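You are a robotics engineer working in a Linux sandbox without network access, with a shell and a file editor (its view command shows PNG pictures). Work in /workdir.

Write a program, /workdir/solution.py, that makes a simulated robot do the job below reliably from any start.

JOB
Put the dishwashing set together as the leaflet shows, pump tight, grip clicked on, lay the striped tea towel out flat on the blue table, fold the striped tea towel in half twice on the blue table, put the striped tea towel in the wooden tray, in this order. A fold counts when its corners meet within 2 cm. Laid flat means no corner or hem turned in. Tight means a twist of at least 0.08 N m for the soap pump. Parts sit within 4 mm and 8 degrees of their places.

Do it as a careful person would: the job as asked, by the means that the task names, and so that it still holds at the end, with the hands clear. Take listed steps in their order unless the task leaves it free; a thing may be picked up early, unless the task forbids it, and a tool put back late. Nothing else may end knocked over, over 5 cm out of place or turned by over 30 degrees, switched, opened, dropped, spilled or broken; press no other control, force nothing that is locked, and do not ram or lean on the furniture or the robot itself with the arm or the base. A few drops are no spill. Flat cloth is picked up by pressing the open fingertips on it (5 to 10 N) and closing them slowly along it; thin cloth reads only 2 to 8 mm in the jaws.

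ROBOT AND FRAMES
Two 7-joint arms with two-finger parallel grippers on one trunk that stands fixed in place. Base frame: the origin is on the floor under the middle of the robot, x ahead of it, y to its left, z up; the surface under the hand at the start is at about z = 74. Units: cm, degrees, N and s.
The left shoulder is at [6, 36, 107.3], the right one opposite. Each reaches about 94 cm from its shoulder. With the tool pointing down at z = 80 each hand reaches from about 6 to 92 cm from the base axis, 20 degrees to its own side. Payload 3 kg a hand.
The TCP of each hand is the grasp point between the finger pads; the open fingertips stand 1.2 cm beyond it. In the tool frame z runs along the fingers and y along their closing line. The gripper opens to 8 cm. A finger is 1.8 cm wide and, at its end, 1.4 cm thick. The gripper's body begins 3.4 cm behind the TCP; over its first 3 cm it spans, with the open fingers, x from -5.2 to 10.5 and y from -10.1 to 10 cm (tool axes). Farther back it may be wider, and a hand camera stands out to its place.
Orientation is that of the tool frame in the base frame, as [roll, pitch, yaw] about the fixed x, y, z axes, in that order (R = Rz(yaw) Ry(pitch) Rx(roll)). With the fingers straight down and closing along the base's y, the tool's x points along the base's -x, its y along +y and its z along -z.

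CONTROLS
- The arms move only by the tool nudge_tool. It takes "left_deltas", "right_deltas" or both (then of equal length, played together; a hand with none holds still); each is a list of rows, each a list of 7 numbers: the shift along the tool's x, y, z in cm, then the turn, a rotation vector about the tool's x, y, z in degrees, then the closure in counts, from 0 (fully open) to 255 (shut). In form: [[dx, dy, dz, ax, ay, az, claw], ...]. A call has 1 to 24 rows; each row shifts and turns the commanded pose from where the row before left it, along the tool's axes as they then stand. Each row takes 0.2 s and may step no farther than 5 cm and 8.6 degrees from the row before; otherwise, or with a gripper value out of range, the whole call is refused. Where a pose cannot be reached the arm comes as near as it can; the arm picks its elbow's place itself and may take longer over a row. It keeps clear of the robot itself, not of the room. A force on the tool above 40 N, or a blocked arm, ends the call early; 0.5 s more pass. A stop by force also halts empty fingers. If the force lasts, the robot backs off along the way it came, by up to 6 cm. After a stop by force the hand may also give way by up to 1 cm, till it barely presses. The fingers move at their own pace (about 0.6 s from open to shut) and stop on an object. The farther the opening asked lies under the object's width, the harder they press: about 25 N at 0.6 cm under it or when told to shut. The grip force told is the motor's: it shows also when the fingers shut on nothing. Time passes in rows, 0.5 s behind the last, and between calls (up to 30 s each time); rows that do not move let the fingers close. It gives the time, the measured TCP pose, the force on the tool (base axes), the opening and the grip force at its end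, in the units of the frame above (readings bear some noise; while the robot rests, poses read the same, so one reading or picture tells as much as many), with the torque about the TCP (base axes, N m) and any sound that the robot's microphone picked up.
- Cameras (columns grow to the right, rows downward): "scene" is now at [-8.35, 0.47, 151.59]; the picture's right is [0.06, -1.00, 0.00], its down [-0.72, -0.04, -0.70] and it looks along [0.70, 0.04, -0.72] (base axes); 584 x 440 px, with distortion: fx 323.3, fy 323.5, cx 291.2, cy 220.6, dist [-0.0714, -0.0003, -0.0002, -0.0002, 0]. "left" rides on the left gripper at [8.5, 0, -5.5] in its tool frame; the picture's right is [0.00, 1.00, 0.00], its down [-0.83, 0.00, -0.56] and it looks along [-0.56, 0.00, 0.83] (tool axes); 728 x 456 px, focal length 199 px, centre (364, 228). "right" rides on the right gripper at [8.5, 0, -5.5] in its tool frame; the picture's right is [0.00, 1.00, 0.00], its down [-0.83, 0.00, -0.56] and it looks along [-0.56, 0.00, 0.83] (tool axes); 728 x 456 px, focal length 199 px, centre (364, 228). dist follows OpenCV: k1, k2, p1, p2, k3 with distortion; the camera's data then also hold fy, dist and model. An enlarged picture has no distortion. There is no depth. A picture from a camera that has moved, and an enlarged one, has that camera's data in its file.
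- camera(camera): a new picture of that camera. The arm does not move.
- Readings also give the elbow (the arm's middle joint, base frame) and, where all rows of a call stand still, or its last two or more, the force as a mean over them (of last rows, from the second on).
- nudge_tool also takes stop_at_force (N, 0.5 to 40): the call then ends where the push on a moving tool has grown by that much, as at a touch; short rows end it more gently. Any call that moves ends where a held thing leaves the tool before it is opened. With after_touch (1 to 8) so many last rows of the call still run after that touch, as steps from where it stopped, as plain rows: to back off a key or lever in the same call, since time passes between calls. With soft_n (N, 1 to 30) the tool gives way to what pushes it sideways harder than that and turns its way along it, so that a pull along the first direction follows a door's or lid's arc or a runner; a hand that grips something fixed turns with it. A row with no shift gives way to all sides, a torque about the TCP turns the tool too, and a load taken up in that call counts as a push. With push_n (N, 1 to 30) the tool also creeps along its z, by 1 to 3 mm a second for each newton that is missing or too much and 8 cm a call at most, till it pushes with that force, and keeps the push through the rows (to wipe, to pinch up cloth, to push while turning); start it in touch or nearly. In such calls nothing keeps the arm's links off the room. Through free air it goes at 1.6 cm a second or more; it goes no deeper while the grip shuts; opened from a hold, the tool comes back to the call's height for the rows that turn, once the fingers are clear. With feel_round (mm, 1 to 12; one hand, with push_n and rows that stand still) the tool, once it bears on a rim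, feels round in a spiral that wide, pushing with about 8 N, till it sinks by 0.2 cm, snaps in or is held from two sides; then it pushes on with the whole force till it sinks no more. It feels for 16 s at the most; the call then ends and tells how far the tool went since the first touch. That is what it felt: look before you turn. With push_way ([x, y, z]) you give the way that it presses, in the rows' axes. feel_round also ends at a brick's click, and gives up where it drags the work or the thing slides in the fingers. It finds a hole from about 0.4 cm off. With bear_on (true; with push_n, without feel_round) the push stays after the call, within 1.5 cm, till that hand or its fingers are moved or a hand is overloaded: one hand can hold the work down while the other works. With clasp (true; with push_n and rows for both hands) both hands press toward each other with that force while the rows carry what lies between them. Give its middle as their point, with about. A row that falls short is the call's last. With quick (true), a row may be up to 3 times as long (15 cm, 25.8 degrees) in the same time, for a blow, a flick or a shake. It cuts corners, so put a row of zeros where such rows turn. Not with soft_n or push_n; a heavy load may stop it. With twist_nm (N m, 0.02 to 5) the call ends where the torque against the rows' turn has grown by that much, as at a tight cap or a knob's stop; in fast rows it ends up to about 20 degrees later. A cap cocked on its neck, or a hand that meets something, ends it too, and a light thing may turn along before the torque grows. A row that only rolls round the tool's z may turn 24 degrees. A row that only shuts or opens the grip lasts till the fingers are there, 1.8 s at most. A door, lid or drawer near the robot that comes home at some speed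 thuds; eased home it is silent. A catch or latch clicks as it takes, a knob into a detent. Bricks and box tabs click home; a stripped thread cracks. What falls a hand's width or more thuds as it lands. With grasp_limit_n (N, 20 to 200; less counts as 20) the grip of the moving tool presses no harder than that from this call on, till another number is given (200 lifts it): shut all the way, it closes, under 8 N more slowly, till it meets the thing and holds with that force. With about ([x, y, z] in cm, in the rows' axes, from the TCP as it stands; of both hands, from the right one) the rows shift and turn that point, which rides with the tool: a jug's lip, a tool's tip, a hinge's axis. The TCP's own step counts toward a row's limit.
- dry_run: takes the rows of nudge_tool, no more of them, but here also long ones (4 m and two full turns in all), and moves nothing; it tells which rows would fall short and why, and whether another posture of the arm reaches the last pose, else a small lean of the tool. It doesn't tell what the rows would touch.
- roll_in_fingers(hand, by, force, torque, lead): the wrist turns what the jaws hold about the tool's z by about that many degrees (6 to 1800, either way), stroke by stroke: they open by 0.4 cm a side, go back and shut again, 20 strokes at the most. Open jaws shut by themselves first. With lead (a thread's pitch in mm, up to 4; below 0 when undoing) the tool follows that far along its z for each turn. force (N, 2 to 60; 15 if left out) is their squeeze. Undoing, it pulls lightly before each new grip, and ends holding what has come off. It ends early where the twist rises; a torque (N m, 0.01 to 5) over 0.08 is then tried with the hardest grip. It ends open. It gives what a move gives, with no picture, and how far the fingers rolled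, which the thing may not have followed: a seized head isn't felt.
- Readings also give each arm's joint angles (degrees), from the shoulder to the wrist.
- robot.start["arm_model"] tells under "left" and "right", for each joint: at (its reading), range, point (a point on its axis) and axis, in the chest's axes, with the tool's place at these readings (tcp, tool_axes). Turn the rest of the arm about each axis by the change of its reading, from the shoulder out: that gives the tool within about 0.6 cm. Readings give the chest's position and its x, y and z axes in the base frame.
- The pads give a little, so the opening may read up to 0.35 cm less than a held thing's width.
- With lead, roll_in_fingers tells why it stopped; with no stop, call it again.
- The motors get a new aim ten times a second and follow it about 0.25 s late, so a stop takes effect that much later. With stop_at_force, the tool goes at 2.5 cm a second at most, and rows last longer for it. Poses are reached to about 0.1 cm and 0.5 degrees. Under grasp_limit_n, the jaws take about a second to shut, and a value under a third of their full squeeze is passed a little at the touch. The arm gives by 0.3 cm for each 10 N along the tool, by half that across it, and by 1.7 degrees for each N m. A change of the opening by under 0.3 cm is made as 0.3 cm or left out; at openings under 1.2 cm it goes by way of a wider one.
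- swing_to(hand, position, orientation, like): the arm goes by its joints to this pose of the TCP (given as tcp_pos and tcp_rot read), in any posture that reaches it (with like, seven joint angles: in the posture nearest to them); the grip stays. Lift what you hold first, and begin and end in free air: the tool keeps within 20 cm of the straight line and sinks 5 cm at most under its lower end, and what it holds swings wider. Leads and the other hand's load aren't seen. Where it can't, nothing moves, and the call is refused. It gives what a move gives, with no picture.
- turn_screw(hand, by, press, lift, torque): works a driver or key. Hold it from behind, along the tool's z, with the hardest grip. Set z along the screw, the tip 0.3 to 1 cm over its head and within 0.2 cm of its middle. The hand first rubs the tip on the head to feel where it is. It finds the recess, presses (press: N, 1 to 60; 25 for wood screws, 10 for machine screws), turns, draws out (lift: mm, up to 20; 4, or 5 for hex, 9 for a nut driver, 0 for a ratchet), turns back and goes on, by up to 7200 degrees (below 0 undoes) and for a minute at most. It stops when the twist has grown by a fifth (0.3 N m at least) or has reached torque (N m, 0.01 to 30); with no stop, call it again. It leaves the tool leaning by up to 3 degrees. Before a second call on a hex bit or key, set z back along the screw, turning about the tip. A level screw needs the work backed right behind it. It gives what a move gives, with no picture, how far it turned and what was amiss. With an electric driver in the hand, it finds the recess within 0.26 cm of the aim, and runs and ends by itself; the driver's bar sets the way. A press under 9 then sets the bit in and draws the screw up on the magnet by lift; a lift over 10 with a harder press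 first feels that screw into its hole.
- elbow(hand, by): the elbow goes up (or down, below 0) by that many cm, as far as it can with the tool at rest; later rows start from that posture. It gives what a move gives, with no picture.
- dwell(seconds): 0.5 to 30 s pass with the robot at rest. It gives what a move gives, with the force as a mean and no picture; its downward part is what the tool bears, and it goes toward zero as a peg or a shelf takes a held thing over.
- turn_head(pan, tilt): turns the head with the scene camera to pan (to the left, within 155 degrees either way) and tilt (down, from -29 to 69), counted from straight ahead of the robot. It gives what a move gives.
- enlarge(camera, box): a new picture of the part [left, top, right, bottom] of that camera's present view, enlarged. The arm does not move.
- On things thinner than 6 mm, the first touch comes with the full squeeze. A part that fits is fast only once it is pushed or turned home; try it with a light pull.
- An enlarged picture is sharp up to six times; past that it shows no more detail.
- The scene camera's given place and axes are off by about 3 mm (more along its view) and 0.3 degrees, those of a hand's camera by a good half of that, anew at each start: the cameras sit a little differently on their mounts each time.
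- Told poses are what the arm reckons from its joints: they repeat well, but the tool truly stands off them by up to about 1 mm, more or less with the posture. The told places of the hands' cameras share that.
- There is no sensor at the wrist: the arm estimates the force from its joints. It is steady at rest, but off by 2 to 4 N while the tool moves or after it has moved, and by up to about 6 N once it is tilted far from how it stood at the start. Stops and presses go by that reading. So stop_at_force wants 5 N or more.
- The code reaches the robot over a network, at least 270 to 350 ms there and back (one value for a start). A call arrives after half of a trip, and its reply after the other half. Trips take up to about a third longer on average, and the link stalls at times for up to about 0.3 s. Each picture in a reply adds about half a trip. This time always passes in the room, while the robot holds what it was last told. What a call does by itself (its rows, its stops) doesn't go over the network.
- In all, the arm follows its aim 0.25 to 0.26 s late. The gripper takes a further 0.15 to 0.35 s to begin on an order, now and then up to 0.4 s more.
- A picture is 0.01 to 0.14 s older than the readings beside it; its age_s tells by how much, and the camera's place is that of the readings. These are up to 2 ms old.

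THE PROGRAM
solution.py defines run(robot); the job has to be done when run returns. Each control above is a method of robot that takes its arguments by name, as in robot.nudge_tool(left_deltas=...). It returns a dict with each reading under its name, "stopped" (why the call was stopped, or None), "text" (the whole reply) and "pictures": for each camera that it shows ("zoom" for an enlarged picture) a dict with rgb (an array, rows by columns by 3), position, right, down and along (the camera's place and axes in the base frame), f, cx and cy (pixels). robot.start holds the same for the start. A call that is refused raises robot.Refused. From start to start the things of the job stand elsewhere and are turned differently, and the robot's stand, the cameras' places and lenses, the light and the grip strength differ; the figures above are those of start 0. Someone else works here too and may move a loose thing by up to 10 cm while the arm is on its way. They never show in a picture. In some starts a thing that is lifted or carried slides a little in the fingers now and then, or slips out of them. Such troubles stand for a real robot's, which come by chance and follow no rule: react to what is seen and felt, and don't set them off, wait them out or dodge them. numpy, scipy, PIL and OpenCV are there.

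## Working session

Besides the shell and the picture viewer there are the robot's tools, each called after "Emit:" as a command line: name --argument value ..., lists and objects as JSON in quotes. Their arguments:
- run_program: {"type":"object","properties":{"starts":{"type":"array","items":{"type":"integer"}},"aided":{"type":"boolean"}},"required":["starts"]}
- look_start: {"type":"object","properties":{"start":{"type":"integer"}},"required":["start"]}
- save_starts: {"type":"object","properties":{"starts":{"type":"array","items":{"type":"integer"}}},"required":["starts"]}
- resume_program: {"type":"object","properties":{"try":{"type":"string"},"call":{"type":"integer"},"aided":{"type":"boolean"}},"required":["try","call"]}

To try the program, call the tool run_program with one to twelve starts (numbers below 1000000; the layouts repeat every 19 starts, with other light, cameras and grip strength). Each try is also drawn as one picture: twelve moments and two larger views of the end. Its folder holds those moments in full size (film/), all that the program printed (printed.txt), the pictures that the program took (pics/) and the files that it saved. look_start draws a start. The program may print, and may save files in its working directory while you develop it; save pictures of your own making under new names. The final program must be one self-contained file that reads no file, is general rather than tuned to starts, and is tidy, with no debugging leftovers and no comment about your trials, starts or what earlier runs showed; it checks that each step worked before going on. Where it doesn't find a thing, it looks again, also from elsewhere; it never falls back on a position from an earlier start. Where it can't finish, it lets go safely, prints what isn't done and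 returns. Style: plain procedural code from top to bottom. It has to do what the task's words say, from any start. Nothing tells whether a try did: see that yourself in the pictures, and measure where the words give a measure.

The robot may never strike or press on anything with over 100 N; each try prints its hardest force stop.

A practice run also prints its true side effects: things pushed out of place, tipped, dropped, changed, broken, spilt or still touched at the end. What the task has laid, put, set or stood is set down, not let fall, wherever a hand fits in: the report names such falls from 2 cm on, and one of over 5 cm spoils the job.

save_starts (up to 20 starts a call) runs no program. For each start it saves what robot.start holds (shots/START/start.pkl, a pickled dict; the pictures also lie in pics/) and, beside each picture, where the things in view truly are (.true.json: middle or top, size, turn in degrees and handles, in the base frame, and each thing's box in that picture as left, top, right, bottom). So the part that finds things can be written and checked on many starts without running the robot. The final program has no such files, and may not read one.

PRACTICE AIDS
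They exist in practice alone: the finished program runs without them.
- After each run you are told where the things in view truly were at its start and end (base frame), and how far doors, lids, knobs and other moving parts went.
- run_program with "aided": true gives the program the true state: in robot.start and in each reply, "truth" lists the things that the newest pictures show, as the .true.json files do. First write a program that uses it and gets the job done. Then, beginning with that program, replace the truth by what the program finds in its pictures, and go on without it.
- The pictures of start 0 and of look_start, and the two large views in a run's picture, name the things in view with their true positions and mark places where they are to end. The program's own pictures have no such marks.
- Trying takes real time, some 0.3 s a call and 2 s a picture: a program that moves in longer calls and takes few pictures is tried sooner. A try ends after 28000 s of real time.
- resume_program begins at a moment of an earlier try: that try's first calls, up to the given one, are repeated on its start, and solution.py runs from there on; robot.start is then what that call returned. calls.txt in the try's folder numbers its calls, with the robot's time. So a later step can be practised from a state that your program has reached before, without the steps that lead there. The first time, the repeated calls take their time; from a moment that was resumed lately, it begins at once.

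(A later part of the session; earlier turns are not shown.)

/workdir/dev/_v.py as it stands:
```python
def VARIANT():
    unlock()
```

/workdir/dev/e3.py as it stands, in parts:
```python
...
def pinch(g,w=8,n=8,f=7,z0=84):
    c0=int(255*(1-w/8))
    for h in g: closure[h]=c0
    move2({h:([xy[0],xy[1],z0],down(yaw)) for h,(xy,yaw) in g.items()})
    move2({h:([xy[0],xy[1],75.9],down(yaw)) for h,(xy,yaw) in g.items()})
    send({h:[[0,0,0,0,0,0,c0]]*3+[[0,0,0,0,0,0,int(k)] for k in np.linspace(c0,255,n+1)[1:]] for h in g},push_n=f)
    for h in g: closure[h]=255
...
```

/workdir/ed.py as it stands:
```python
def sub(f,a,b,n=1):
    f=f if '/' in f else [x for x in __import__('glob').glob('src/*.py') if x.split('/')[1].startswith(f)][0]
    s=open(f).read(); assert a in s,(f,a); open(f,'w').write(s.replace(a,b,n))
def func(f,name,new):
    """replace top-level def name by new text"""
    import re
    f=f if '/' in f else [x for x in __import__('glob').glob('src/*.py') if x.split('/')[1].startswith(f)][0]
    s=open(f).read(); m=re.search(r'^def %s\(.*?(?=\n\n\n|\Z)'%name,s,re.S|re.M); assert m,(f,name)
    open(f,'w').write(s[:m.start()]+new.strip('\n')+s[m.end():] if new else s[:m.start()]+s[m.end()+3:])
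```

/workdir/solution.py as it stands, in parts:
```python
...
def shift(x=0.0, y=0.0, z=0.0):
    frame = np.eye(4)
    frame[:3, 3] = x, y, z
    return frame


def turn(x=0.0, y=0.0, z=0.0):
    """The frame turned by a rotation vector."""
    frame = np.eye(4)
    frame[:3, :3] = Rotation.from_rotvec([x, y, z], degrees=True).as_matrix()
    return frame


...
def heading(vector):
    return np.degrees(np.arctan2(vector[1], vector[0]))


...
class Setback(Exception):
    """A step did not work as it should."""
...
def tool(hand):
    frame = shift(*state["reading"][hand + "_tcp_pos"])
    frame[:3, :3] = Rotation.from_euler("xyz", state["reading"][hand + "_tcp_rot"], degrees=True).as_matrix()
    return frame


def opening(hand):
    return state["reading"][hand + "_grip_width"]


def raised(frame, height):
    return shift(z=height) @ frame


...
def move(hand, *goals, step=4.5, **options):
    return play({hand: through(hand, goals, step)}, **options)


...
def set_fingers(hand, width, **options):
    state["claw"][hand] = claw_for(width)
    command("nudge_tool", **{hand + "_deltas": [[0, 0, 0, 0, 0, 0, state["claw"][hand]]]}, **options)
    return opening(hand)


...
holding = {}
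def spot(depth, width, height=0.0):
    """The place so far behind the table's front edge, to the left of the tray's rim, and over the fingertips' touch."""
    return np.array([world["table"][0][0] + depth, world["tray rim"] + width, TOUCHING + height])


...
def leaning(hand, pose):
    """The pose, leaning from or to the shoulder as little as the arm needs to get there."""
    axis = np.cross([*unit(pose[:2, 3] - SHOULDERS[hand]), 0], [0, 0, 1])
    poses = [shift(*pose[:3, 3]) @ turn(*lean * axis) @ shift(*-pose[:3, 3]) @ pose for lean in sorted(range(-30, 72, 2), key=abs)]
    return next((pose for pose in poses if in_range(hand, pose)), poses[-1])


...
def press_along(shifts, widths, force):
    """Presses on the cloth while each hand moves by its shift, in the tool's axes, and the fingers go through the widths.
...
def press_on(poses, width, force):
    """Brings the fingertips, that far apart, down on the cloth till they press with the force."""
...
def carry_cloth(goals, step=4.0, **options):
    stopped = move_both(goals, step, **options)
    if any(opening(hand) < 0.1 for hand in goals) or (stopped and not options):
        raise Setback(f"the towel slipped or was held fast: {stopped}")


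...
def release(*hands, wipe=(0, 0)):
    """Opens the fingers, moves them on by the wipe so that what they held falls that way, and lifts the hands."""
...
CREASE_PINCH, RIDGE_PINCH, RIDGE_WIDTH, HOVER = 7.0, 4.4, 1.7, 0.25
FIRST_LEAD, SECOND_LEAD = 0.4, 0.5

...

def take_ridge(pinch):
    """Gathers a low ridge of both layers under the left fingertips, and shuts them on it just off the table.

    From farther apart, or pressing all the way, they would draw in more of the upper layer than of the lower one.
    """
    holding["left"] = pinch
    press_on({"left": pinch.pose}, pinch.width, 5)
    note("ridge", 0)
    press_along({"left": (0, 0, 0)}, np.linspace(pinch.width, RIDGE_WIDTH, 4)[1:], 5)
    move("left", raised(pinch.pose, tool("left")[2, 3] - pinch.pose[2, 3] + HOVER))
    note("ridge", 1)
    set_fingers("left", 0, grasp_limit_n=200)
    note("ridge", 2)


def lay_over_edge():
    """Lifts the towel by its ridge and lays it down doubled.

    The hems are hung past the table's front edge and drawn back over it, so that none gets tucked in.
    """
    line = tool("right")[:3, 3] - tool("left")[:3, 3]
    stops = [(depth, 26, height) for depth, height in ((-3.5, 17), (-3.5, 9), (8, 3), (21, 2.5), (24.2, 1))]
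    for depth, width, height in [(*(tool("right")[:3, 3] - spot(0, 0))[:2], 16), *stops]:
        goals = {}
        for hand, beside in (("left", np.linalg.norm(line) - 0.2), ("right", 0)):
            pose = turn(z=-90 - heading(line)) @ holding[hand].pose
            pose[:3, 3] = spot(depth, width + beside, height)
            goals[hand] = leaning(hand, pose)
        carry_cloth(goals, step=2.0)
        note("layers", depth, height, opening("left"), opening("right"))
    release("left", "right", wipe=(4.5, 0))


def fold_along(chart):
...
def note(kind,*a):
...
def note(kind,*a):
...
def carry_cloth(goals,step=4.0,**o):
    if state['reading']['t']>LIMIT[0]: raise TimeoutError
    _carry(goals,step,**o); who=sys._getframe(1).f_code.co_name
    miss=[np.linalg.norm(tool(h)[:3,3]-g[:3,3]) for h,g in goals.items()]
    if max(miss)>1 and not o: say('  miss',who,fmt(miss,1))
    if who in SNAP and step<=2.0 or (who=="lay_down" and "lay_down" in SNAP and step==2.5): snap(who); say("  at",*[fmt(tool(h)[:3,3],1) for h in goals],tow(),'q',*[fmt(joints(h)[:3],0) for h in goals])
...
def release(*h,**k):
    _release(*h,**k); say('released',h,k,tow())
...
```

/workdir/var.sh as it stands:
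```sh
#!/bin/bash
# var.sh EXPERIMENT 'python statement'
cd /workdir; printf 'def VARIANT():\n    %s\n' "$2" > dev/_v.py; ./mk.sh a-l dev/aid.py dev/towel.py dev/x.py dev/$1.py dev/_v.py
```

```bash
cd /workdir && cat src/e_plan.py src/g_take.py
```

```text
# ---------------------------------------------------------------- keeping clear of things

# Boxes in the tool frame, each (lowest corner, highest corner).
HAND_BOXES = [((-1.7, -10.2, -5.0), (1.7, 10.2, -3.4)), ((-2.4, -10.2, -8.0), (2.4, 10.2, -5.0)),
              ((-3.2, -10.2, -11.5), (3.2, 10.2, -8.0)), ((-5.2, -1.7, -8.9), (0.0, 1.7, -4.3)),
              ((7.2, -1.5, -8.7), (11.0, 1.5, -4.5)), ((0.0, -1.5, -11.5), (9.0, 1.5, -6.4)),
              ((-4.6, -4.6, -16.0), (4.6, 4.6, -11.5)), ((-6.0, -6.0, -27.0), (6.0, 6.0, -16.0))]
FINGER_STEPS = [(-0.3, 1.2, 1.5), (-1.8, -0.3, 2.0), (-3.4, -1.8, 2.6)]
CORNERS = np.array([[x, y, z] for x in (0, 1) for y in (0, 1) for z in (0, 1)])
world = {"things": {}, "table": None, "towel": np.zeros((0, 3)), "seated": []}


def finger_boxes(narrowest, widest):
    """The room that the fingers take up between two openings."""
    return [((-0.9, min(inner, outer), back), (0.9, max(inner, outer), front))
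            for back, front, thickness in FINGER_STEPS
            for inner, outer in np.outer([-1, 1], [narrowest / 2, widest / 2 + thickness])]


def obstacles(*but):
    things = [apply(frame, MODELS[name]["points"]) for name, frame in world["things"].items() if name not in but]
    return np.concatenate([world["towel"], *things])


def clearance(pose, boxes, points):
    """The least gap between the boxes at this tool pose and the points, up to 3 cm."""
    low, high = np.moveaxis(np.array(boxes, float), 1, 0)
    local = apply(inverse(pose), points)
    local = local[((local > low.min(0) - 3) & (local < high.max(0) + 3)).all(1)]
    beyond = np.maximum(low[:, None] - local, local - high[:, None])
    return (np.linalg.norm(np.maximum(beyond, 0), axis=-1) + np.minimum(beyond.max(-1), 0)).min(initial=3.0)


def height_over_table(pose, boxes):
    low, high = np.moveaxis(np.array(boxes, float), 1, 0)
    return apply(pose, low[:, None] + CORNERS * (high - low)[:, None])[..., 2].min() - TABLE


def room_at(pose, fingers, points, own=np.zeros((0, 3))):
    """The least gap round the hand at a pose and on its way in. Only the fingers may touch the own points."""
    gaps = [height_over_table(pose, HAND_BOXES), height_over_table(pose, fingers) + 0.8,
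            clearance(pose, HAND_BOXES, own) + 0.8]
    for back in (0, 2.5, 5, 7.5):
        if min(gaps) > 0:
            gaps.append(clearance(pose @ shift(z=-back), HAND_BOXES + fingers, points))
    return min(gaps)


def way_over(hand, start, goal, boxes, points):
    """Stops from start to goal that lead up, across and down, no higher and no farther round than is needed to pass the points."""
    best = None
    sideways = np.cross([0, 0, 1], unit(goal[:3, 3] - start[:3, 3]))
    for detour in (0, 9, -9, 18, -18):
        for height in min(start[2, 3], goal[2, 3]) + np.arange(0, 24, 2.0):
            up, down = (raised(pose, max(height - pose[2, 3], 0)) for pose in (start, goal))
            middle = shift(*detour * sideways) @ between(hand, up, down, count=2)[0]
            gap = min(min(clearance(pose, boxes, points), height_over_table(pose, boxes), arm_stretch(hand, pose) - 20.5)
                      for pose in between(hand, up, middle, 2.0) + between(hand, middle, down, 2.0))
            if best is None or gap > best[0] + 0.2:
                best = gap, [up, middle, down, goal]
            if gap > 1.5:
                break
        if best[0] > 1:
            break
    note("way", best[0], detour)
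    return best[1]


def travel(hand, goal, load=(), but=()):
    """Takes the hand, and the load's boxes, over everything to the goal."""
    boxes = HAND_BOXES + finger_boxes(opening(hand), max(opening(hand), 8 - state["claw"][hand] * 8 / 255)) + list(load)
    stopped = move(hand, *way_over(hand, tool(hand), goal, boxes, obstacles(*but)))
    if stopped:
        raise Setback(f"the {hand} hand was stopped on its way: {stopped}")
    if np.linalg.norm(tool(hand)[:3, 3] - goal[:3, 3]) > 1.5:
        raise Setback(f"the {hand} hand fell short")


# ---------------------------------------------------------------- taking and carrying parts (left hand)

ANY_YAW = range(0, 360, 10)
STAND_OFF = 7.0

# A way to hold a part: the heights of the grasp point in its frame, its width there, the tool's yaws and tilts in
# its frame, how far it gives in the fingers, and the grasp point's x.
Hold = namedtuple("Hold", "part heights width yaws tilts gives x", defaults=[0.5, 0.0])
SLIGHT, SLANTED, SIDEWAYS = (0, 15, -15, 30, -30), (-36, -42, -50, -58), (90, -90, 75, -75, 105, -105, 120, -120)
STANDING_HOLDS = {hold.part: hold for hold in [
    Hold("insert", (3.7, 4.6), 0.3, (0, 180), SLIGHT, 0.2),
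    Hold("pink pad", (4.0, 4.6, 5.2), 6.4, (90, 270), SLIGHT, 4.0),
    Hold("blue pad", (4.0, 4.6, 5.2), 6.4, (90, 270), SLIGHT, 4.0),
    Hold("bottle", (7.3,), 4.8, ANY_YAW, SLIGHT),
    Hold("pump", (1.95,), 3.6, ANY_YAW, (0,)),
    Hold("cup", (3.1,), 5.2, ANY_YAW, (0, 12, -12)),
    Hold("cake", (1.95,), 4.2, ANY_YAW, (0, 12, -12)),
    Hold("brush head", (3.3,), 4.0, ANY_YAW, (0, 15, -15)),
    Hold("brush grip", (2.9,), 3.6, ANY_YAW, (0, 15, -15))]}
LYING_HOLDS = {hold.part: hold for hold in [
    Hold("insert", (3.8,), 6.0, (90, 270), (-15, -27, 15, 27)),
    Hold("pink pad", (4.0,), 6.4, (90, 270), SLANTED, 4.0),
    Hold("blue pad", (4.0,), 6.4, (90, 270), SLANTED, 4.0),
    Hold("bottle", (6.3,), 4.8, ANY_YAW, SLANTED),
    Hold("pump", (1.1,), 3.6, ANY_YAW, (-55, -62, -70, -78, 78, 70)),
    Hold("cup", (3.1,), 5.2, ANY_YAW, SLANTED),
    Hold("brush head", (3.1,), 4.0, ANY_YAW, SLANTED),
    Hold("brush grip", (2.7,), 3.6, ANY_YAW, SLANTED)]}
PARTITION = Hold("organizer", (2.6,), 1.4, (90, 270), (0, 12, -12), 0.5, 2.1)

# Further ways to hold the parts, good enough for moving them to where there is more room.
SPARE_HOLDS = [*(hold._replace(tilts=SLIGHT + (45, -45)) for hold in STANDING_HOLDS.values() if hold.part != "pump"),
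               *(hold._replace(tilts=SIDEWAYS) for hold in LYING_HOLDS.values()),
               Hold("pump", (-3.0, -4.5, -6.0), 0.46, ANY_YAW, SIDEWAYS + (135, -135), 0.3),
               *(Hold(pad, (4.3, 5.2), 2.5, (0, 180), SLIGHT, 2.0) for pad in ("pink pad", "blue pad"))]


def gape(hold, margin):
    return min(hold.width + 2 * margin, 8.0)


def own_points(names):
    return np.concatenate([np.zeros((0, 3))] + [apply(world["things"][name], MODELS[name]["points"]) for name in names])


def grasp_kinds(hold):
    """The tool's poses in the part's frame. Those of one kind differ only by a turn that leaves the part alike."""
    return [[pointing_down([hold.x, 0, height], yaw, tilt) for yaw in hold.yaws] for tilt in hold.tilts for height in hold.heights]


def spares_spout(hold, grasp):
    points = MODELS["pump"]["points"]
    return hold.part != "pump" or clearance(grasp, finger_boxes(hold.width, gape(hold, 0.8)), points[points[:, 2] > 3]) > 0.25


def roomy(poses, hold, margin, touched):
    """The tool poses that leave room round the hand, best first, each (merit, pose). The fingers may meet the touched things."""
    fingers = finger_boxes(hold.width, gape(hold, margin))
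    points, own, rated = obstacles(hold.part, *touched), own_points(touched), []
    for pose in poses:
        twist = abs(wrist_turn("left", pose))
        stretch = min(arm_stretch("left", pose), arm_stretch("left", pose @ shift(z=-STAND_OFF)))
        if twist < 140 and stretch > 22.5 and pose[2, 2] < -0.15:
            room = room_at(pose, fingers, points, own)
            if room > 0.25:
                rated.append((min(room, 1.3) - twist / 400 - 2 * abs(pose[2, 1]) - pose[2, 2] / 2 - max(27 - stretch, 0) / 6, pose))
    return sorted(rated, key=lambda option: -option[0])


def ways_to_take(hold, grasps, frame):
    return roomy([frame @ grasp for grasp in grasps if spares_spout(hold, grasp)], hold, 0.8, [])


def first_in_reach(rated):
    """The best of the rated poses that the arm can get to, or None."""
    for _, pose in rated[:8]:
        above = pose @ shift(z=-STAND_OFF)
        if trial_shortfall([{"left": stop} for stop in (raised(above, max(tool("left")[2, 3] - above[2, 3], 0)), above, pose)]) < 1:
            return pose
    return None


def plan_carry(hold, frame, seat, under):
    """The tool poses for taking the part at the frame and for putting it on the seat, or None."""
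    options = []
    for rank, grasps in enumerate(grasp_kinds(hold)):
        takes = ways_to_take(hold, grasps, frame)
        puts = takes and roomy([seat @ grasp for grasp in grasps], hold, 0.4, under)
        if puts:
            options.append((takes[0][0] + puts[0][0] - 0.1 * rank, takes, puts))
            if options[-1][0] > 2.8:
                break
    for merit, takes, puts in sorted(options, key=lambda option: -option[0]):
        take, put = first_in_reach(takes), first_in_reach(puts)
        if take is not None and put is not None:
            note("plan", hold.part, merit, take, put)
            return take, put
    return None


def still_there(name):
    """Looks at a thing from where the left hand is, and notes its place exactly if it is about where it was."""
    view = look("left", middle_of(name), radius_of(name) + 1.5)
    frame = world["things"][name]
    score, frame = judge([view], name, frame, resting_ways(name, frame), bodies(name), (1.0, 0.5, 0.2, 0.1))
    note("recheck", name, score, frame)
    if score > CONFIRMED:
        set_place(name, frame)
    return score > CONFIRMED


def approach(hold, take):
    """Brings the open hand before the part. Gives the pose for taking it, as seen from there."""
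    grasp = inverse(world["things"][hold.part]) @ take
    state["hold"], state["claw"]["left"] = hold, claw_for(gape(hold, 0.8))
    for _ in range(3):
        travel("left", take @ shift(z=-STAND_OFF))
        if not still_there(hold.part):
            break
        planned, take = take, world["things"][hold.part] @ grasp
        if np.linalg.norm(planned[:3, 3] - take[:3, 3]) < 0.6:
            return take
        if not roomy([take], hold, 0.8, []):
            break
    raise Setback(f"the {hold.part} is not where it was")


def holds_something(hand):
    return opening(hand) > 0.1 and state["reading"][hand + "_gripper_force"] > 4


def holds_part():
    return holds_something("left") and -state["hold"].gives < opening("left") - state["hold"].width < 0.3


def grip_part(hold, take):
    """Goes in from the stand-off and shuts the fingers. Notes the part's frame in the tool's."""
    move("left", take @ shift(z=-STAND_OFF + 1))
    move("left", take, step=0.5, stop_at_force=10)
    if np.linalg.norm(tool("left")[:3, 3] - take[:3, 3]) > 0.45:
        move("left", tool("left") @ shift(z=-STAND_OFF))
        raise Setback(f"the hand did not get to the {hold.part}")
    frame = world["things"][hold.part]
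    held = inverse(tool("left")) @ frame
    state.update(taken_at=take, held=shift(y=-apply(held @ inverse(frame), take[:3, 3])[1]) @ held)
    if hold.gives > 1:
        set_fingers("left", max(hold.width - hold.gives, 0), grasp_limit_n=20)
        command("dwell", seconds=2)
    else:
        set_fingers("left", 0, grasp_limit_n=40)
    note("grip", hold.part)
    if not holds_part():
        let_go(0.8)
        raise Setback(f"the fingers did not get hold of the {hold.part}")


def allow_for_slide():
    """Looks whether the held part has slid down in the fingers."""
    name, frame = state["hold"].part, tool("left") @ state["held"]
    view = look("left", middle_of(name, frame), radius_of(name) + 2)
    matches = [judge([view], name, raised(frame, -slide), [[0, 0, 0.2, 0, 0, 0]], [], (0.5, 0.2)) for slide in np.arange(0, 2.1, 0.4)]
    score, seen = max(matches, key=lambda match: match[0])
    note("held", name, matches[0][0], score, seen[2, 3] - frame[2, 3])
    if score > max(matches[0][0] + 0.1, FOUND):
        state["held"] = inverse(tool("left")) @ seen


def let_go(margin=0.4):
    start = tool("left")
    world["things"][state["hold"].part] = start @ state["held"]
    set_fingers("left", gape(state["hold"], margin))
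    move("left", start @ shift(z=-2), step=1.0)
    move("left", start @ shift(z=-STAND_OFF))


def load():
    """The box round the held part, with some room below for a slide."""
    points = apply(state["held"], MODELS[state["hold"].part]["points"])
    points = np.concatenate([points, points - 0.6 * tool("left")[2, :3]])
    return [(points.min(0), points.max(0))]


def carry(goal):
    """Lifts the held part and takes it over everything to the tool pose."""
    name = state["hold"].part
    if move("left", raised(tool("left"), 1.5), step=0.75) or not holds_part():
        raise Setback(f"the {name} slipped in the fingers")
    travel("left", goal, load(), [name])
    if not holds_part():
        raise Setback(f"the {name} slipped in the fingers")


def put_down(pose, height):
    """Lowers the held part from that height over the tool pose till it bears on something, and lets go."""
    if np.linalg.norm(tool("left")[:2, 3] - pose[:2, 3]) > 1.5:
        travel("left", raised(pose, height), [(low - height / 2, high + height / 2) for low, high in load()], [state["hold"].part])
    move("left", raised(pose, 0.1), step=0.4, stop_at_force=5)
    let_go(0.8)


def free_hand():
    """After a setback: puts back what the fingers still hold or have caught, and notes about where the part is."""
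    if state["claw"]["left"] <= claw_for(gape(state["hold"], 0.3)):
        return
    command("dwell", seconds=1.5)
    name, place = state["hold"].part, state["taken_at"] @ state["held"]
    if holds_something("left"):
        put_down(state["taken_at"], 2 if holds_part() else 2 * radius_of(name))
    else:
        place[:2, 3] = tool("left")[:2, 3]
        set_fingers("left", gape(state["hold"], 0.8))
    world["things"][name] = place


def free_spots(name):
    """Places on the table within reach of the left hand, some way apart, the roomiest first."""
    (front, _), (_, left) = world["table"]
    grid = floor_grid((front + 7, front + 46), (left - 85, left - 8), 2.0).reshape(-1, 3)
    room = cKDTree(obstacles()[:, :2]).query(grid[:, :2])[0]
    reach = np.linalg.norm(grid[:, :2] - SHOULDERS["left"], axis=1)
    spots = []
    for index in np.argsort(np.maximum(np.abs(reach - 50) - 10, 0) / 3 - np.minimum(room, 14)):
        if room[index] > radius_of(name) + 1 and reach[index] < 76 and all(np.linalg.norm(grid[index] - other) > 3.5 for other in spots):
            spots.append(grid[index])
    return spots[:16]


def carry_over(hold, take, put):
    """Takes a part from one place on the table to another, and sees how it has come to stand."""
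    note("aside", hold.part, hold.width, fmt(pose_numbers("left", take), 0), fmt(pose_numbers("left", put), 0))
    grip_part(hold, approach(hold, take))
    carry(raised(put, 2.5))
    put_down(put, 2.5)
    look_for(hold.part)


def move_aside(name, suits):
    """Takes a part as it lies and lays it down where there is room, turned so that its new frame suits. Gives whether it could."""
    frame = world["things"][name]
    for hold in [hold for hold in SPARE_HOLDS if hold.part == name]:
        take = first_in_reach(ways_to_take(hold, sum(grasp_kinds(hold), []), frame))
        for place in [] if take is None else free_spots(name):
            for yaw in sorted(range(-180, 180, 30), key=abs):
                change = shift(*place[:2]) @ turn(z=yaw) @ shift(*-middle_of(name)[:2])
                puts = roomy([change @ take], hold, 0.8, [])
                if puts and suits(name, change @ frame) and first_in_reach(puts) is not None:
                    carry_over(hold, take, change @ take)
                    return True
    return False
```

```bash
cd /workdir && cat src/h_set.py
```

```text
# ---------------------------------------------------------------- the dishwashing set

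# Each part's seat in the organizer's frame; the height of the rim that it has to pass; how far over its seat it is
# let go, where the fingers do not fit in with it or it has yet to be screwed down; and the things under it.
Seat = namedtuple("Seat", "place rim over under")
SEATS = {
    "insert": Seat((SQUARE_WELL, 0, WELL_FLOOR), 3.0, 0.0, ["organizer"]),
    "pink pad": Seat((SQUARE_WELL, 1.7, WELL_FLOOR + 0.4), 5.6, 0.0, ["organizer", "insert"]),
    "blue pad": Seat((SQUARE_WELL, -1.7, WELL_FLOOR + 0.4), 6.4, 0.0, ["organizer", "insert"]),
    "bottle": Seat((BOTTLE_WELL, 0, WELL_FLOOR), 3.0, 0.0, ["organizer"]),
    "pump": Seat((BOTTLE_WELL, 0, WELL_FLOOR + 8.45), 18.2, 0.7, ["bottle"]),
    "cup": Seat((CUP_WELL, 0, WELL_FLOOR), 3.0, 0.25, ["organizer"]),
    "cake": Seat((CUP_WELL, 0, WELL_FLOOR + 0.4), 3.9, 1.8, ["organizer", "cup"]),
    "brush head": Seat((CUP_WELL, 0, WELL_FLOOR + 1.6), 3.9, 0.0, ["cup", "cake"]),
    "brush grip": Seat((CUP_WELL, 0, WELL_FLOOR + 5.2), 7.2, 0.0, ["brush head"]),
}
TAKEN_BY = {"pump": "bottle", "cake": "cup", "brush head": "cup", "brush grip": "brush head"}
TRIES_ROUND_A_RIM = [radius * turn(z=angle)[:2, 0] for radius in (0.28, 0.55) for angle in (0, 180, 60, 240, 120, 300)]
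THREAD_PITCH, THREAD_TURNS = 0.3, 2


def seat_of(name):
    """Where the part belongs: in line with the part that takes it, which has some play in the organizer."""
    seat = world["things"]["organizer"] @ shift(*SEATS[name].place)
    if name in TAKEN_BY:
        seat[:2, 3] = world["things"][TAKEN_BY[name]][:2, 3]
    return seat


def hold_for(name, frame):
    return STANDING_HOLDS[name] if frame[2, 2] > 0.75 else LYING_HOLDS[name]


def plan_seating(name, frame):
    return plan_carry(hold_for(name, frame), frame, raised(seat_of(name), SEATS[name].over), SEATS[name].under)


def over_seat(name, put):
    """The tool pose nearest to put in which the held part is in line with its seat, where it is let go."""
    seat = raised(seat_of(name), SEATS[name].over)
    yaw = heading((inverse(seat) @ put @ state["held"])[:2, 1]) - 90
    return seat @ turn(z=yaw if state["hold"].yaws is ANY_YAW else 180 * round(yaw / 180)) @ inverse(state["held"])


def organizer_stayed(name):
    """Sees from over the seat whether the organizer, or the bottle in it, has stayed. If not, it is found anew."""
    target = "bottle" if name == "pump" else "organizer"
    frame = world["things"][target]
    view = look("left", middle_of(target), radius_of(target) + 1)
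    others = bodies(target, name) + [(MODELS[name], tool("left") @ state["held"])]
    score, frame = judge([view], target, frame, resting_ways(target, frame), others, (0.6, 0.3, 0.1))
    note("target", target, score, frame)
    if score < CONFIRMED:
        look_for("organizer", load(), [name])
    elif score > 1.4 * FOUND:
        set_place(target, frame)
    return score >= CONFIRMED


def press_down(force, rows=3, **options):
    command("nudge_tool", left_deltas=[[0, 0, 0, 0, 0, 0, state["claw"]["left"]]] * rows, push_n=force,
            push_way=(-tool("left")[2, :3]).tolist(), **options)


def lower_on_seat(name, put):
    """Carries the held part over its seat and lowers it, trying again to the sides if it meets a rim. It is still held then."""
    seat = SEATS[name]
    depth = seat.rim - seat.place[2] - seat.over
    slack = np.clip(depth / 2, 0.4, 0.8)
    carry(raised(over_seat(name, put), depth + 3))
    if not organizer_stayed(name):
        carry(raised(over_seat(name, put), depth + 3))
    if name != "pump":
        allow_for_slide()
    goal = over_seat(name, put)
    move("left", raised(goal, depth + 2.5))
    note("above", name)
    move("left", raised(goal, 0.05), step=0.3, stop_at_force=6)
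    for x, y in [] if name == "brush grip" else TRIES_ROUND_A_RIM:
        height = tool("left")[2, 3] - goal[2, 3]
        if height < slack or not holds_part():
            break
        note("feel", name)
        move("left", raised(tool("left"), 0.7), shift(x, y, height + 0.7) @ goal)
        move("left", shift(x, y, 0.05) @ goal, step=0.3, stop_at_force=6)
    note("lowered", name, tool("left")[2, 3] - goal[2, 3])
    if not holds_part():
        raise Setback(f"the {name} slipped in the fingers")
    if not (click_on() if name == "brush grip" else tool("left")[2, 3] - goal[2, 3] < slack):
        move("left", raised(goal, depth + 3), step=1.0)
        raise Setback(f"the {name} did not go into its place")


def click_on():
    """Presses the held grip on to the brush head till it is heard to snap."""
    for options in (dict(force=15, rows=8), dict(force=22, feel_round=4), dict(force=30, rows=8)):
        if "snap" not in state["heard"]:
            press_down(**options)
    return "snap" in state["heard"]


def seen_on_seat(name):
    """Looks down on the seat. Gives how well the part shows there, upright or leaning, and its frame."""
    seat = seat_of(name) @ turn(z=heading((inverse(seat_of(name)) @ world["things"][name])[:2, 1]) - 90)
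    top = max(own_points(["organizer", *world["seated"]])[:, 2].max(), middle_of(name, seat)[2] + 3)
    travel("left", pointing_down([*seat[:2, 3], top + 5], pose_numbers("left", tool("left"))[3]) @ shift(x=-5))
    view = look("left", middle_of(name, seat), radius_of(name) + 2)
    others = bodies(name, "organizer", "cup")
    ways = resting_ways(name, seat) + [[0, 0, 0.2, 0, 0, 0]]
    upright = judge([view], name, seat, ways, others, (0.7, 0.4, 0.2, 0.1))
    ways += [[0, 0, 0.4, 0, 0, 0], [0, 0, 0, 6, 0, 0], [0, 0, 0, 0, 6, 0]]
    leaning = max((judge([view], name, raised(seat, 1) @ turn(x=x, y=y), ways, others, (1.5, 0.8, 0.4, 0.2))
                   for x, y in ((0, 0), (20, 0), (-20, 0), (0, 20), (0, -20))), key=lambda match: match[0])
    note("verify", name, *upright, upright[1][:3, 3] - seat[:3, 3], leaning[0], np.degrees(np.arccos(leaning[1][2, 2])))
    return leaning if leaning[0] > upright[0] + 0.1 else upright


def half_turn_grasp(spout):
    """The pose, on the pump's collar and clear of the spout, from which the wrist can turn half round."""
    grasps = [pointing_down(world["things"]["pump"][:3, 3] + [0, 0, 1.95], spout + side + skew)
              for side in (0, 180) for skew in (0, -15, 15, -28, 28)]
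    return min(grasps, key=lambda grasp: max(abs(wrist_turn("left", grasp) - 90), 40))


def roll(angle, step, **options):
    count = int(np.ceil(abs(angle) / step))
    return command("nudge_tool", left_deltas=[[0, 0, 0, 0, 0, angle / count, state["claw"]["left"]]] * count, **options)


def screw_pump():
    """Turns the pump down, pressing so that the bottle is held by its foot, and on till the spout points to the side."""
    pump = seen_on_seat("pump")[1]
    spout = heading(pump[:2, 1])
    world["things"]["pump"] = shift(*raised(seat_of("pump"), 0.6)[:3, 3]) @ turn(z=spout - 90)
    least = 360 * THREAD_TURNS + 120
    remaining, turned = least + (spout - least - heading(-seat_of("pump")[:2, 1]) - 8) % 360, 0
    state["claw"]["left"] = claw_for(5.6)
    travel("left", raised(half_turn_grasp(spout), 5.5))
    while turned < 360 * (THREAD_TURNS + 4):
        grasp = half_turn_grasp(spout)
        move("left", raised(grasp, 5.5))
        if move("left", grasp, step=0.5, stop_at_force=10):
            raise Setback("the hand met the pump's spout")
        if not 3.2 < set_fingers("left", 0, grasp_limit_n=60) < 3.9:
            raise Setback("the fingers missed the pump's collar")
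        stroke = min(remaining, 180)
        press_down(10)
        roll(stroke, 7.6, push_n=10 if turned + stroke < 360 * THREAD_TURNS - 90 else 20)
        remaining, turned, spout = remaining - stroke, turned + stroke, spout - stroke
        note("turned", turned, fmt(pose_numbers("left", tool("left"))), state["reading"]["left_ft_torque"])
        tight = remaining == 0 and twist_holds()
        remaining = remaining or 352
        grasp = tool("left")
        set_fingers("left", 5.6)
        move("left", raised(grasp, 5.5))
        down = THREAD_PITCH * max(THREAD_TURNS - turned / 360, 0)
        world["things"]["pump"] = shift(*raised(seat_of("pump"), down)[:3, 3]) @ turn(z=spout - 90)
        if tight:
            return
    raise Setback("the pump did not get tight")


def twist_holds():
    """Takes a fresh grip on the collar and tells whether the pump then stands a good twist."""
    set_fingers("left", 4.4)
    set_fingers("left", 0)
    press_down(25)
    stopped = roll(16, 1.5, push_n=25, twist_nm=0.14)["stopped"]
    note("twist", stopped)
    return "torque" in (stopped or "")


def make_room(name, suits):
    """Moves the loose part that is nearest to the named one, or is that one, to a place that suits."""
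    loose = [part for part in SEATS if part not in world["seated"]]
    if not any(move_aside(part, suits) for part in sorted(loose, key=lambda part: np.linalg.norm(middle_of(part) - middle_of(name)))):
        raise Setback(f"the hand has no room to take the {name} to its place")


def seat_part(name):
    """Takes one part to its place, makes it fast and checks it."""
    for _ in range(4):
        plan = plan_seating(name, world["things"][name])
        if plan:
            break
        make_room(name, lambda part, frame: plan_seating(name, frame) is not None if part == name
                  else np.linalg.norm(middle_of(part, frame) - middle_of(name)) > 16)
    else:
        raise Setback(f"the hand has no room to take the {name} to its place")
    hold = hold_for(name, world["things"][name])
    grip_part(hold, approach(hold, plan[0]))
    state["heard"] = ""
    lower_on_seat(name, plan[1])
    let_go(0.8 if name == "pump" else 0.4)
    if name == "pump":
        screw_pump()
    score, frame = seen_on_seat(name)
    offset = inverse(seat_of(name)) @ frame
    if score < FOUND or np.abs(offset[:2, 3]).max() > 0.6 or offset[2, 3] > 0.8 or offset[2, 2] < 0.97:
        world["things"][name] = frame
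        raise Setback(f"the {name} does not sit in its place")
    world["things"][name] = seat_of(name) @ shift(*np.clip(offset[:2, 3], -0.25, 0.25)) @ turn(z=heading(offset[:2, 1]) - 90)
    world["seated"].append(name)
    note("seated", name)


def leaves_room_for_towel(frame):
    return apply(frame, MODELS["organizer"]["points"])[:, 1].min() > spot(0, LEFT + 11)[1]


def organizer_places():
    """Frames for the organizer that leave room for the towel, the handiest first, each with the loose parts in its way."""
    (front, back), (_, left) = world["table"]
    points = MODELS["organizer"]["points"]
    points = points[points[:, 2] > 2.9][::3]
    trees = {name: cKDTree(own_points([name])[:, :2]) for name in ["stand", "leaflet", *SEATS]}
    rated = []
    for centre in floor_grid((front + 7, back - 7), (left - 24, left - 6), 1.5).reshape(-1, 3):
        for yaw in range(-90, 91, 10):
            place = shift(*centre) @ turn(z=heading(world["things"]["organizer"][:2, 0]) + yaw)
            flat = apply(place, points)[:, :2]
            edge = min(flat[:, 0].min() - front, left - flat[:, 1].max())
            if edge < 2.5 or not leaves_room_for_towel(place):
                continue
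            gaps = {name: tree.query(flat)[0].min() for name, tree in trees.items()}
            if min(gaps["stand"], gaps["leaflet"]) > 1.8:
                in_way = [name for name in SEATS if gaps[name] < (4.5 if name == "pump" else 1.5)]
                reach = np.abs(np.linalg.norm(flat - SHOULDERS["left"], axis=1) - 52).max()
                room = np.minimum([edge, *gaps.values()], 6).sum() / 2 + min(gaps["pump"], 9) / 3
                behind = centre[0] > world["things"]["leaflet"][0, 3]
                rated.append((room - 1.5 * len(in_way) - max(reach - 16, 0) - abs(yaw) / 45 - 2 * behind, place, in_way))
    return [option[1:] for option in sorted(rated, key=lambda option: -option[0])]


def could_be_filled(place):
    """Whether the hand would have room to put each part on its seat, were the organizer at this place."""
    things, enough = world["things"], True
    world["things"] = {"stand": things["stand"], "leaflet": things["leaflet"], "organizer": place}
    for name, seat in SEATS.items():
        hold, frame = STANDING_HOLDS[name], raised(seat_of(name), seat.over)
        enough = enough and any(merit > 0.5 for grasps in grasp_kinds(hold)
                                for merit, _ in roomy([frame @ grasp for grasp in grasps], hold, 0.4, seat.under))
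        world["things"][name] = seat_of(name) @ turn(z=180)
    world["things"] = things
    return enough


def out_of_organizers_way(part, frame):
    middle = middle_of(part, frame)
    return middle[1] < spot(0, LEFT + 2)[1] and np.linalg.norm(middle - middle_of("organizer")) > 17


def shift_organizer():
    """Carries the empty organizer, by its partition, to the end of the table. Loose parts in its way are moved first."""
    for _ in range(8):
        if leaves_room_for_towel(shift(y=2) @ world["things"]["organizer"]):
            return
        takes, stuck = ways_to_take(PARTITION, sum(grasp_kinds(PARTITION), []), world["things"]["organizer"]), set()
        for place, in_way in organizer_places():
            change = place @ inverse(world["things"]["organizer"])
            options = [option for option in takes if stuck.isdisjoint(in_way) and roomy([change @ option[1]], PARTITION, 0.8, in_way)]
            take = first_in_reach(options) if options and could_be_filled(place) else None
            if take is None or first_in_reach([(0, change @ take)]) is None:
                continue
            if not in_way:
                carry_over(PARTITION, take, change @ take)
                break
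            if move_aside(in_way[0], out_of_organizers_way):
                break
            stuck.add(in_way[0])
        else:
            make_room("organizer", out_of_organizers_way)
    raise Setback("there is no room for the organizer beside the towel's place")


def persist(step, hold):
    """Does a step with the held kind of part, and after a setback finds that part again and starts over."""
    for _ in range(7):
        state["hold"] = hold
        try:
            return step()
        except Setback as setback:
            note("SETBACK", setback)
            free_hand()
            if not still_there(state["hold"].part):
                look_for(state["hold"].part)
    raise Setback(f"the {hold.part} could not be put in its place")


def assemble():
    persist(shift_organizer, PARTITION)
    for name in SEATS:
        persist(lambda: seat_part(name), STANDING_HOLDS[name])
```

```bash
cd /workdir && for r in 057 058 059; do tail -1 runs/${r}_start18/solution.py 2>/dev/null || ls runs/${r}_start18; done
python - <<'P'
from ed import *
func('k','take_ridge','''def take_ridge(pinch):
    """Gathers a low ridge of both layers under the left fingertips, and shuts them on it just off the table.

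    From farther apart, or pressing all the way, they would draw in more of the upper layer than of the lower one.
    """
    holding["left"] = pinch
    for outward in (0, 0.8, -0.8):
        pose = shift(y=outward) @ pinch.pose
        press_on({"left": pose}, RIDGE_PINCH, 5)
        note("ridge", 0)
        press_along({"left": (0, 0, 0)}, np.linspace(RIDGE_PINCH, RIDGE_WIDTH, 4)[1:], 5)
        move("left", raised(pose, tool("left")[2, 3] - pose[2, 3] + HOVER))
        note("ridge", 1)
        if set_fingers("left", 0, grasp_limit_n=200) > BOTH_LAYERS:
            note("ridge", 2)
            return
        note("ridge", 2)
        press_along({"left": (0, 0, 0)}, [1, 1, *np.linspace(1, RIDGE_PINCH, 5)], 5)
        move("left", raised(tool("left"), 4))
    raise Setback("the fingers did not get both layers of the towel")
''')
func('k','lay_over_edge','''def lay_over_edge():
    """Lifts the towel by its ridge, draws that taut so that pleats fall open, and lays it down doubled.

    The hems are hung past the table's front edge and drawn back over it, so that none gets tucked in.
    """
    line = tool("right")[:3, 3] - tool("left")[:3, 3]
    start = (tool("right")[:3, 3] - spot(0, 0))[:2]
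    stops = [(depth, 26, height, 0) for depth, height in ((-3.5, 17), (-3.5, 9), (8, 3), (21, 2.5), (24.2, 1))]
    for depth, width, height, pull in [(*start, 16, 0), (*start, 16, TAUT), *stops]:
        goals = {}
        for hand, beside in (("left", np.linalg.norm(line) + pull), ("right", 0)):
            pose = turn(z=-90 - heading(line)) @ holding[hand].pose
            pose[:3, 3] = spot(depth, width + beside, height)
            goals[hand] = leaning(hand, pose)
        carry_cloth(goals, step=0.3 if pull else 2.0)
        note("layers", depth, height, opening("left"), opening("right"))
    release("left", "right", wipe=(4.5, 0))
''')
sub('k','FIRST_LEAD, SECOND_LEAD = 0.4, 0.5','BOTH_LAYERS, TAUT = 0.3, 1.2\nFIRST_LEAD, SECOND_LEAD = 0.4, 0.5')
P
./var.sh e24 'ridge(dx=0.38,dy=0)'
```

```text
    ridge()
    ridge(dx=0.55,dy=-0.5)
    ridge(dx=-0.5,dy=0.4,tray=True)
2359 solution.py
```

Emit:
resume_program --try "056_start18" --call 425 --aided true

```text
start 18: the program crashed; ended at 955 s after 39 calls; force stops 0; side effects: st grid on the floor; st pad1 on the floor; st pad2 on the floor; st bottle on the floor; st pump on the floor; st soap on the floor; picture: runs/063_start18/film.png
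truly, at the start (base frame, cm): stoneware organizer middle [71.6, 26.5, 75.5], turned -102.0 degrees; drain insert middle [58.0, 20.5, 76.3], turned -15.0 degrees; scouring pad middle [64.9, 45.8, 76.5], turned -130.0 degrees; scouring pad middle [47.2, 13.4, 76.5], turned -122.0 degrees; amber soap bottle middle [70.8, -2.8, 79.1], turned 87.0 degrees; brush cup middle [47.3, -3.6, 75.4], turned 3.0 degrees; dish soap cake middle [54.3, 8.9, 74.6], turned -20.0 degrees; pot brush head middle [47.1, 21.9, 76.3], turned -96.0 degrees; soap pump middle [51.2, 6.6, 76.2], turned 33.0 degrees; pot brush grip middle [61.5, -1.3, 75.8], turned 40.0 degrees; striped tea towel middle [68.0, -15.7, 76.7], its own corners [[69.4, -14.0, 74.3], [78.9, -8.5, 76.7], [66.7, -10.9, 79.8], [62.1, -27.8, 74.1]], 16% lying open; blue table top [69.9, -5.0, 74.0], turned -90.0 degrees; tray top [60.0, -42.0, 74.5], turned -90.0 degrees; pump stand middle [57.5, 34.0, 78.2], turned -90.0 degrees; wooden tray middle [60.0, -42.0, 75.1], turned -90.0 degrees
truly, at the end (base frame, cm): stoneware organizer middle [68.9, 40.0, 75.5], turned -82.0 degrees; drain insert middle [37.2, 67.5, 2.8], turned 31.0 degrees; scouring pad middle [42.8, 79.5, 1.7], turned 155.0 degrees; scouring pad middle [41.8, 75.5, 2.9], turned 154.0 degrees; amber soap bottle middle [55.7, 70.5, 2.9], turned 90.0 degrees; brush cup middle [-231.0, -580.0, -5998.7], turned -24.0 degrees; dish soap cake middle [30.0, 69.8, 2.1], turned -24.0 degrees; pot brush head middle [38.6, 71.0, 2.8], turned 133.0 degrees; soap pump middle [37.5, 75.3, 2.8], turned -93.0 degrees; pot brush grip middle [36.0, 79.4, 2.3], turned -146.0 degrees; striped tea towel middle [57.1, -13.5, 75.0], its own corners [[41.6, -4.3,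 74.1], [72.2, -5.3, 75.2], [71.4, -3.5, 74.7], [42.2, -3.8, 74.2]], 44% lying open; blue table top [69.9, -5.0, 74.0], turned -90.0 degrees; tray top [60.0, -42.0, 74.5], turned -90.0 degrees; wooden tray middle [60.0, -42.0, 75.1], turned -90.0 degrees; pump stand middle [57.5, 34.0, 78.2], turned -90.0 degrees; leaflet middle [89.7, 23.0, 87.3], turned -90.0 degrees
Traceback (most recent call last):
  File "solution.py", line 2325, in run
    VARIANT()
    ~~~~~~~^^
  File "solution.py", line 2359, in VARIANT
    ridge(dx=0.38,dy=0)
    ~~~~~^^^^^^^^^^^^^^
  File "solution.py", line 2330, in ridge
    take_ridge(plan_pinch('left',np.array([56.97+dx,-4.2+dy]),across,-line,RIDGE_PINCH)); lay_over_edge()
    ~~~~~~~~~~^^^^^^^^^^^^^^^^^^^^^^^^^^^^^^^^^^^^^^^^^^^^^^^^^^^^^^^^^^^^^^^^^^^^^^^^^^
  File "solution.py", line 1942, in take_ridge
    raise Setback("the fingers did not get both layers of the towel")
<run_path>.Setback: the fingers did not get both layers of the towel
```

```bash
cd /workdir && cut -c1-230 runs/063_start18/log.txt
```

```text
 890.5 table ((39.9, 99.9), (-65.0, 55.0)) leaflet None [41.7 -3.9 74.1] [72.1 -4.4 75.0] [71.9 -3.7 75.0] [41.9 -3.5 74.2] open 0.45 top 80.5 D 30.42
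 902.1 pressed l z75.55 F4.8
 902.1 ridge 0 4.37 0.36 z75.55 [41.7 -4.0 74.1] [72.1 -4.4 75.0] [71.9 -3.7 75.0] [41.9 -3.6 74.2] open 0.45 top 80.5 D 30.42
 905.7 ridge 1 1.6 0.36 z75.69 [42.3 -3.7 74.1] [71.5 -4.4 75.2] [70.9 -3.1 74.8] [43.2 -3.0 74.2] open 0.44 top 80.5 D 29.23
 907.8 ridge 2 0.25 0.36 z75.71 [42.4 -3.6 74.1] [71.5 -4.5 75.2] [70.8 -3.2 74.8] [43.3 -3.0 74.2] open 0.44 top 80.5 D 29.13
 924.2 pressed l z75.54 F5.2
 924.2 ridge 0 4.34 0.36 z75.54 [41.5 -4.3 74.1] [72.3 -5.0 75.1] [71.7 -3.7 74.8] [42.3 -3.6 74.2] open 0.45 top 80.5 D 30.82
 928.5 ridge 1 1.74 0.36 z75.61 [42.0 -4.0 74.1] [71.7 -4.8 75.2] [71.0 -3.3 74.7] [43.5 -3.1 74.2] open 0.44 top 80.5 D 29.73
 930.8 ridge 2 0.25 0.36 z75.66 [42.0 -4.0 74.1] [71.6 -4.8 75.2] [70.9 -3.3 74.8] [43.5 -3.1 74.2] open 0.44 top 80.5 D 29.63
 942.1 pressed l z75.53 F6.5
 942.1 ridge 0 4.42 0.36 z75.53 [41.6 -4.3 74.1] [72.3 -5.2 75.2] [71.8 -3.8 74.8] [42.5 -3.6 74.2] open 0.45 top 80.5 D 30.73
 946.5 ridge 1 1.65 0.36 z75.60 [41.9 -4.1 74.1] [71.9 -5.1 75.2] [71.3 -3.5 74.8] [43.3 -3.2 74.2] open 0.44 top 80.5 D 30.04
 949.2 ridge 2 0.25 0.36 z75.61 [41.9 -4.1 74.1] [71.9 -5.1 75.2] [71.0 -3.3 74.7] [43.3 -3.2 74.2] open 0.44 top 80.5 D 30.04
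```

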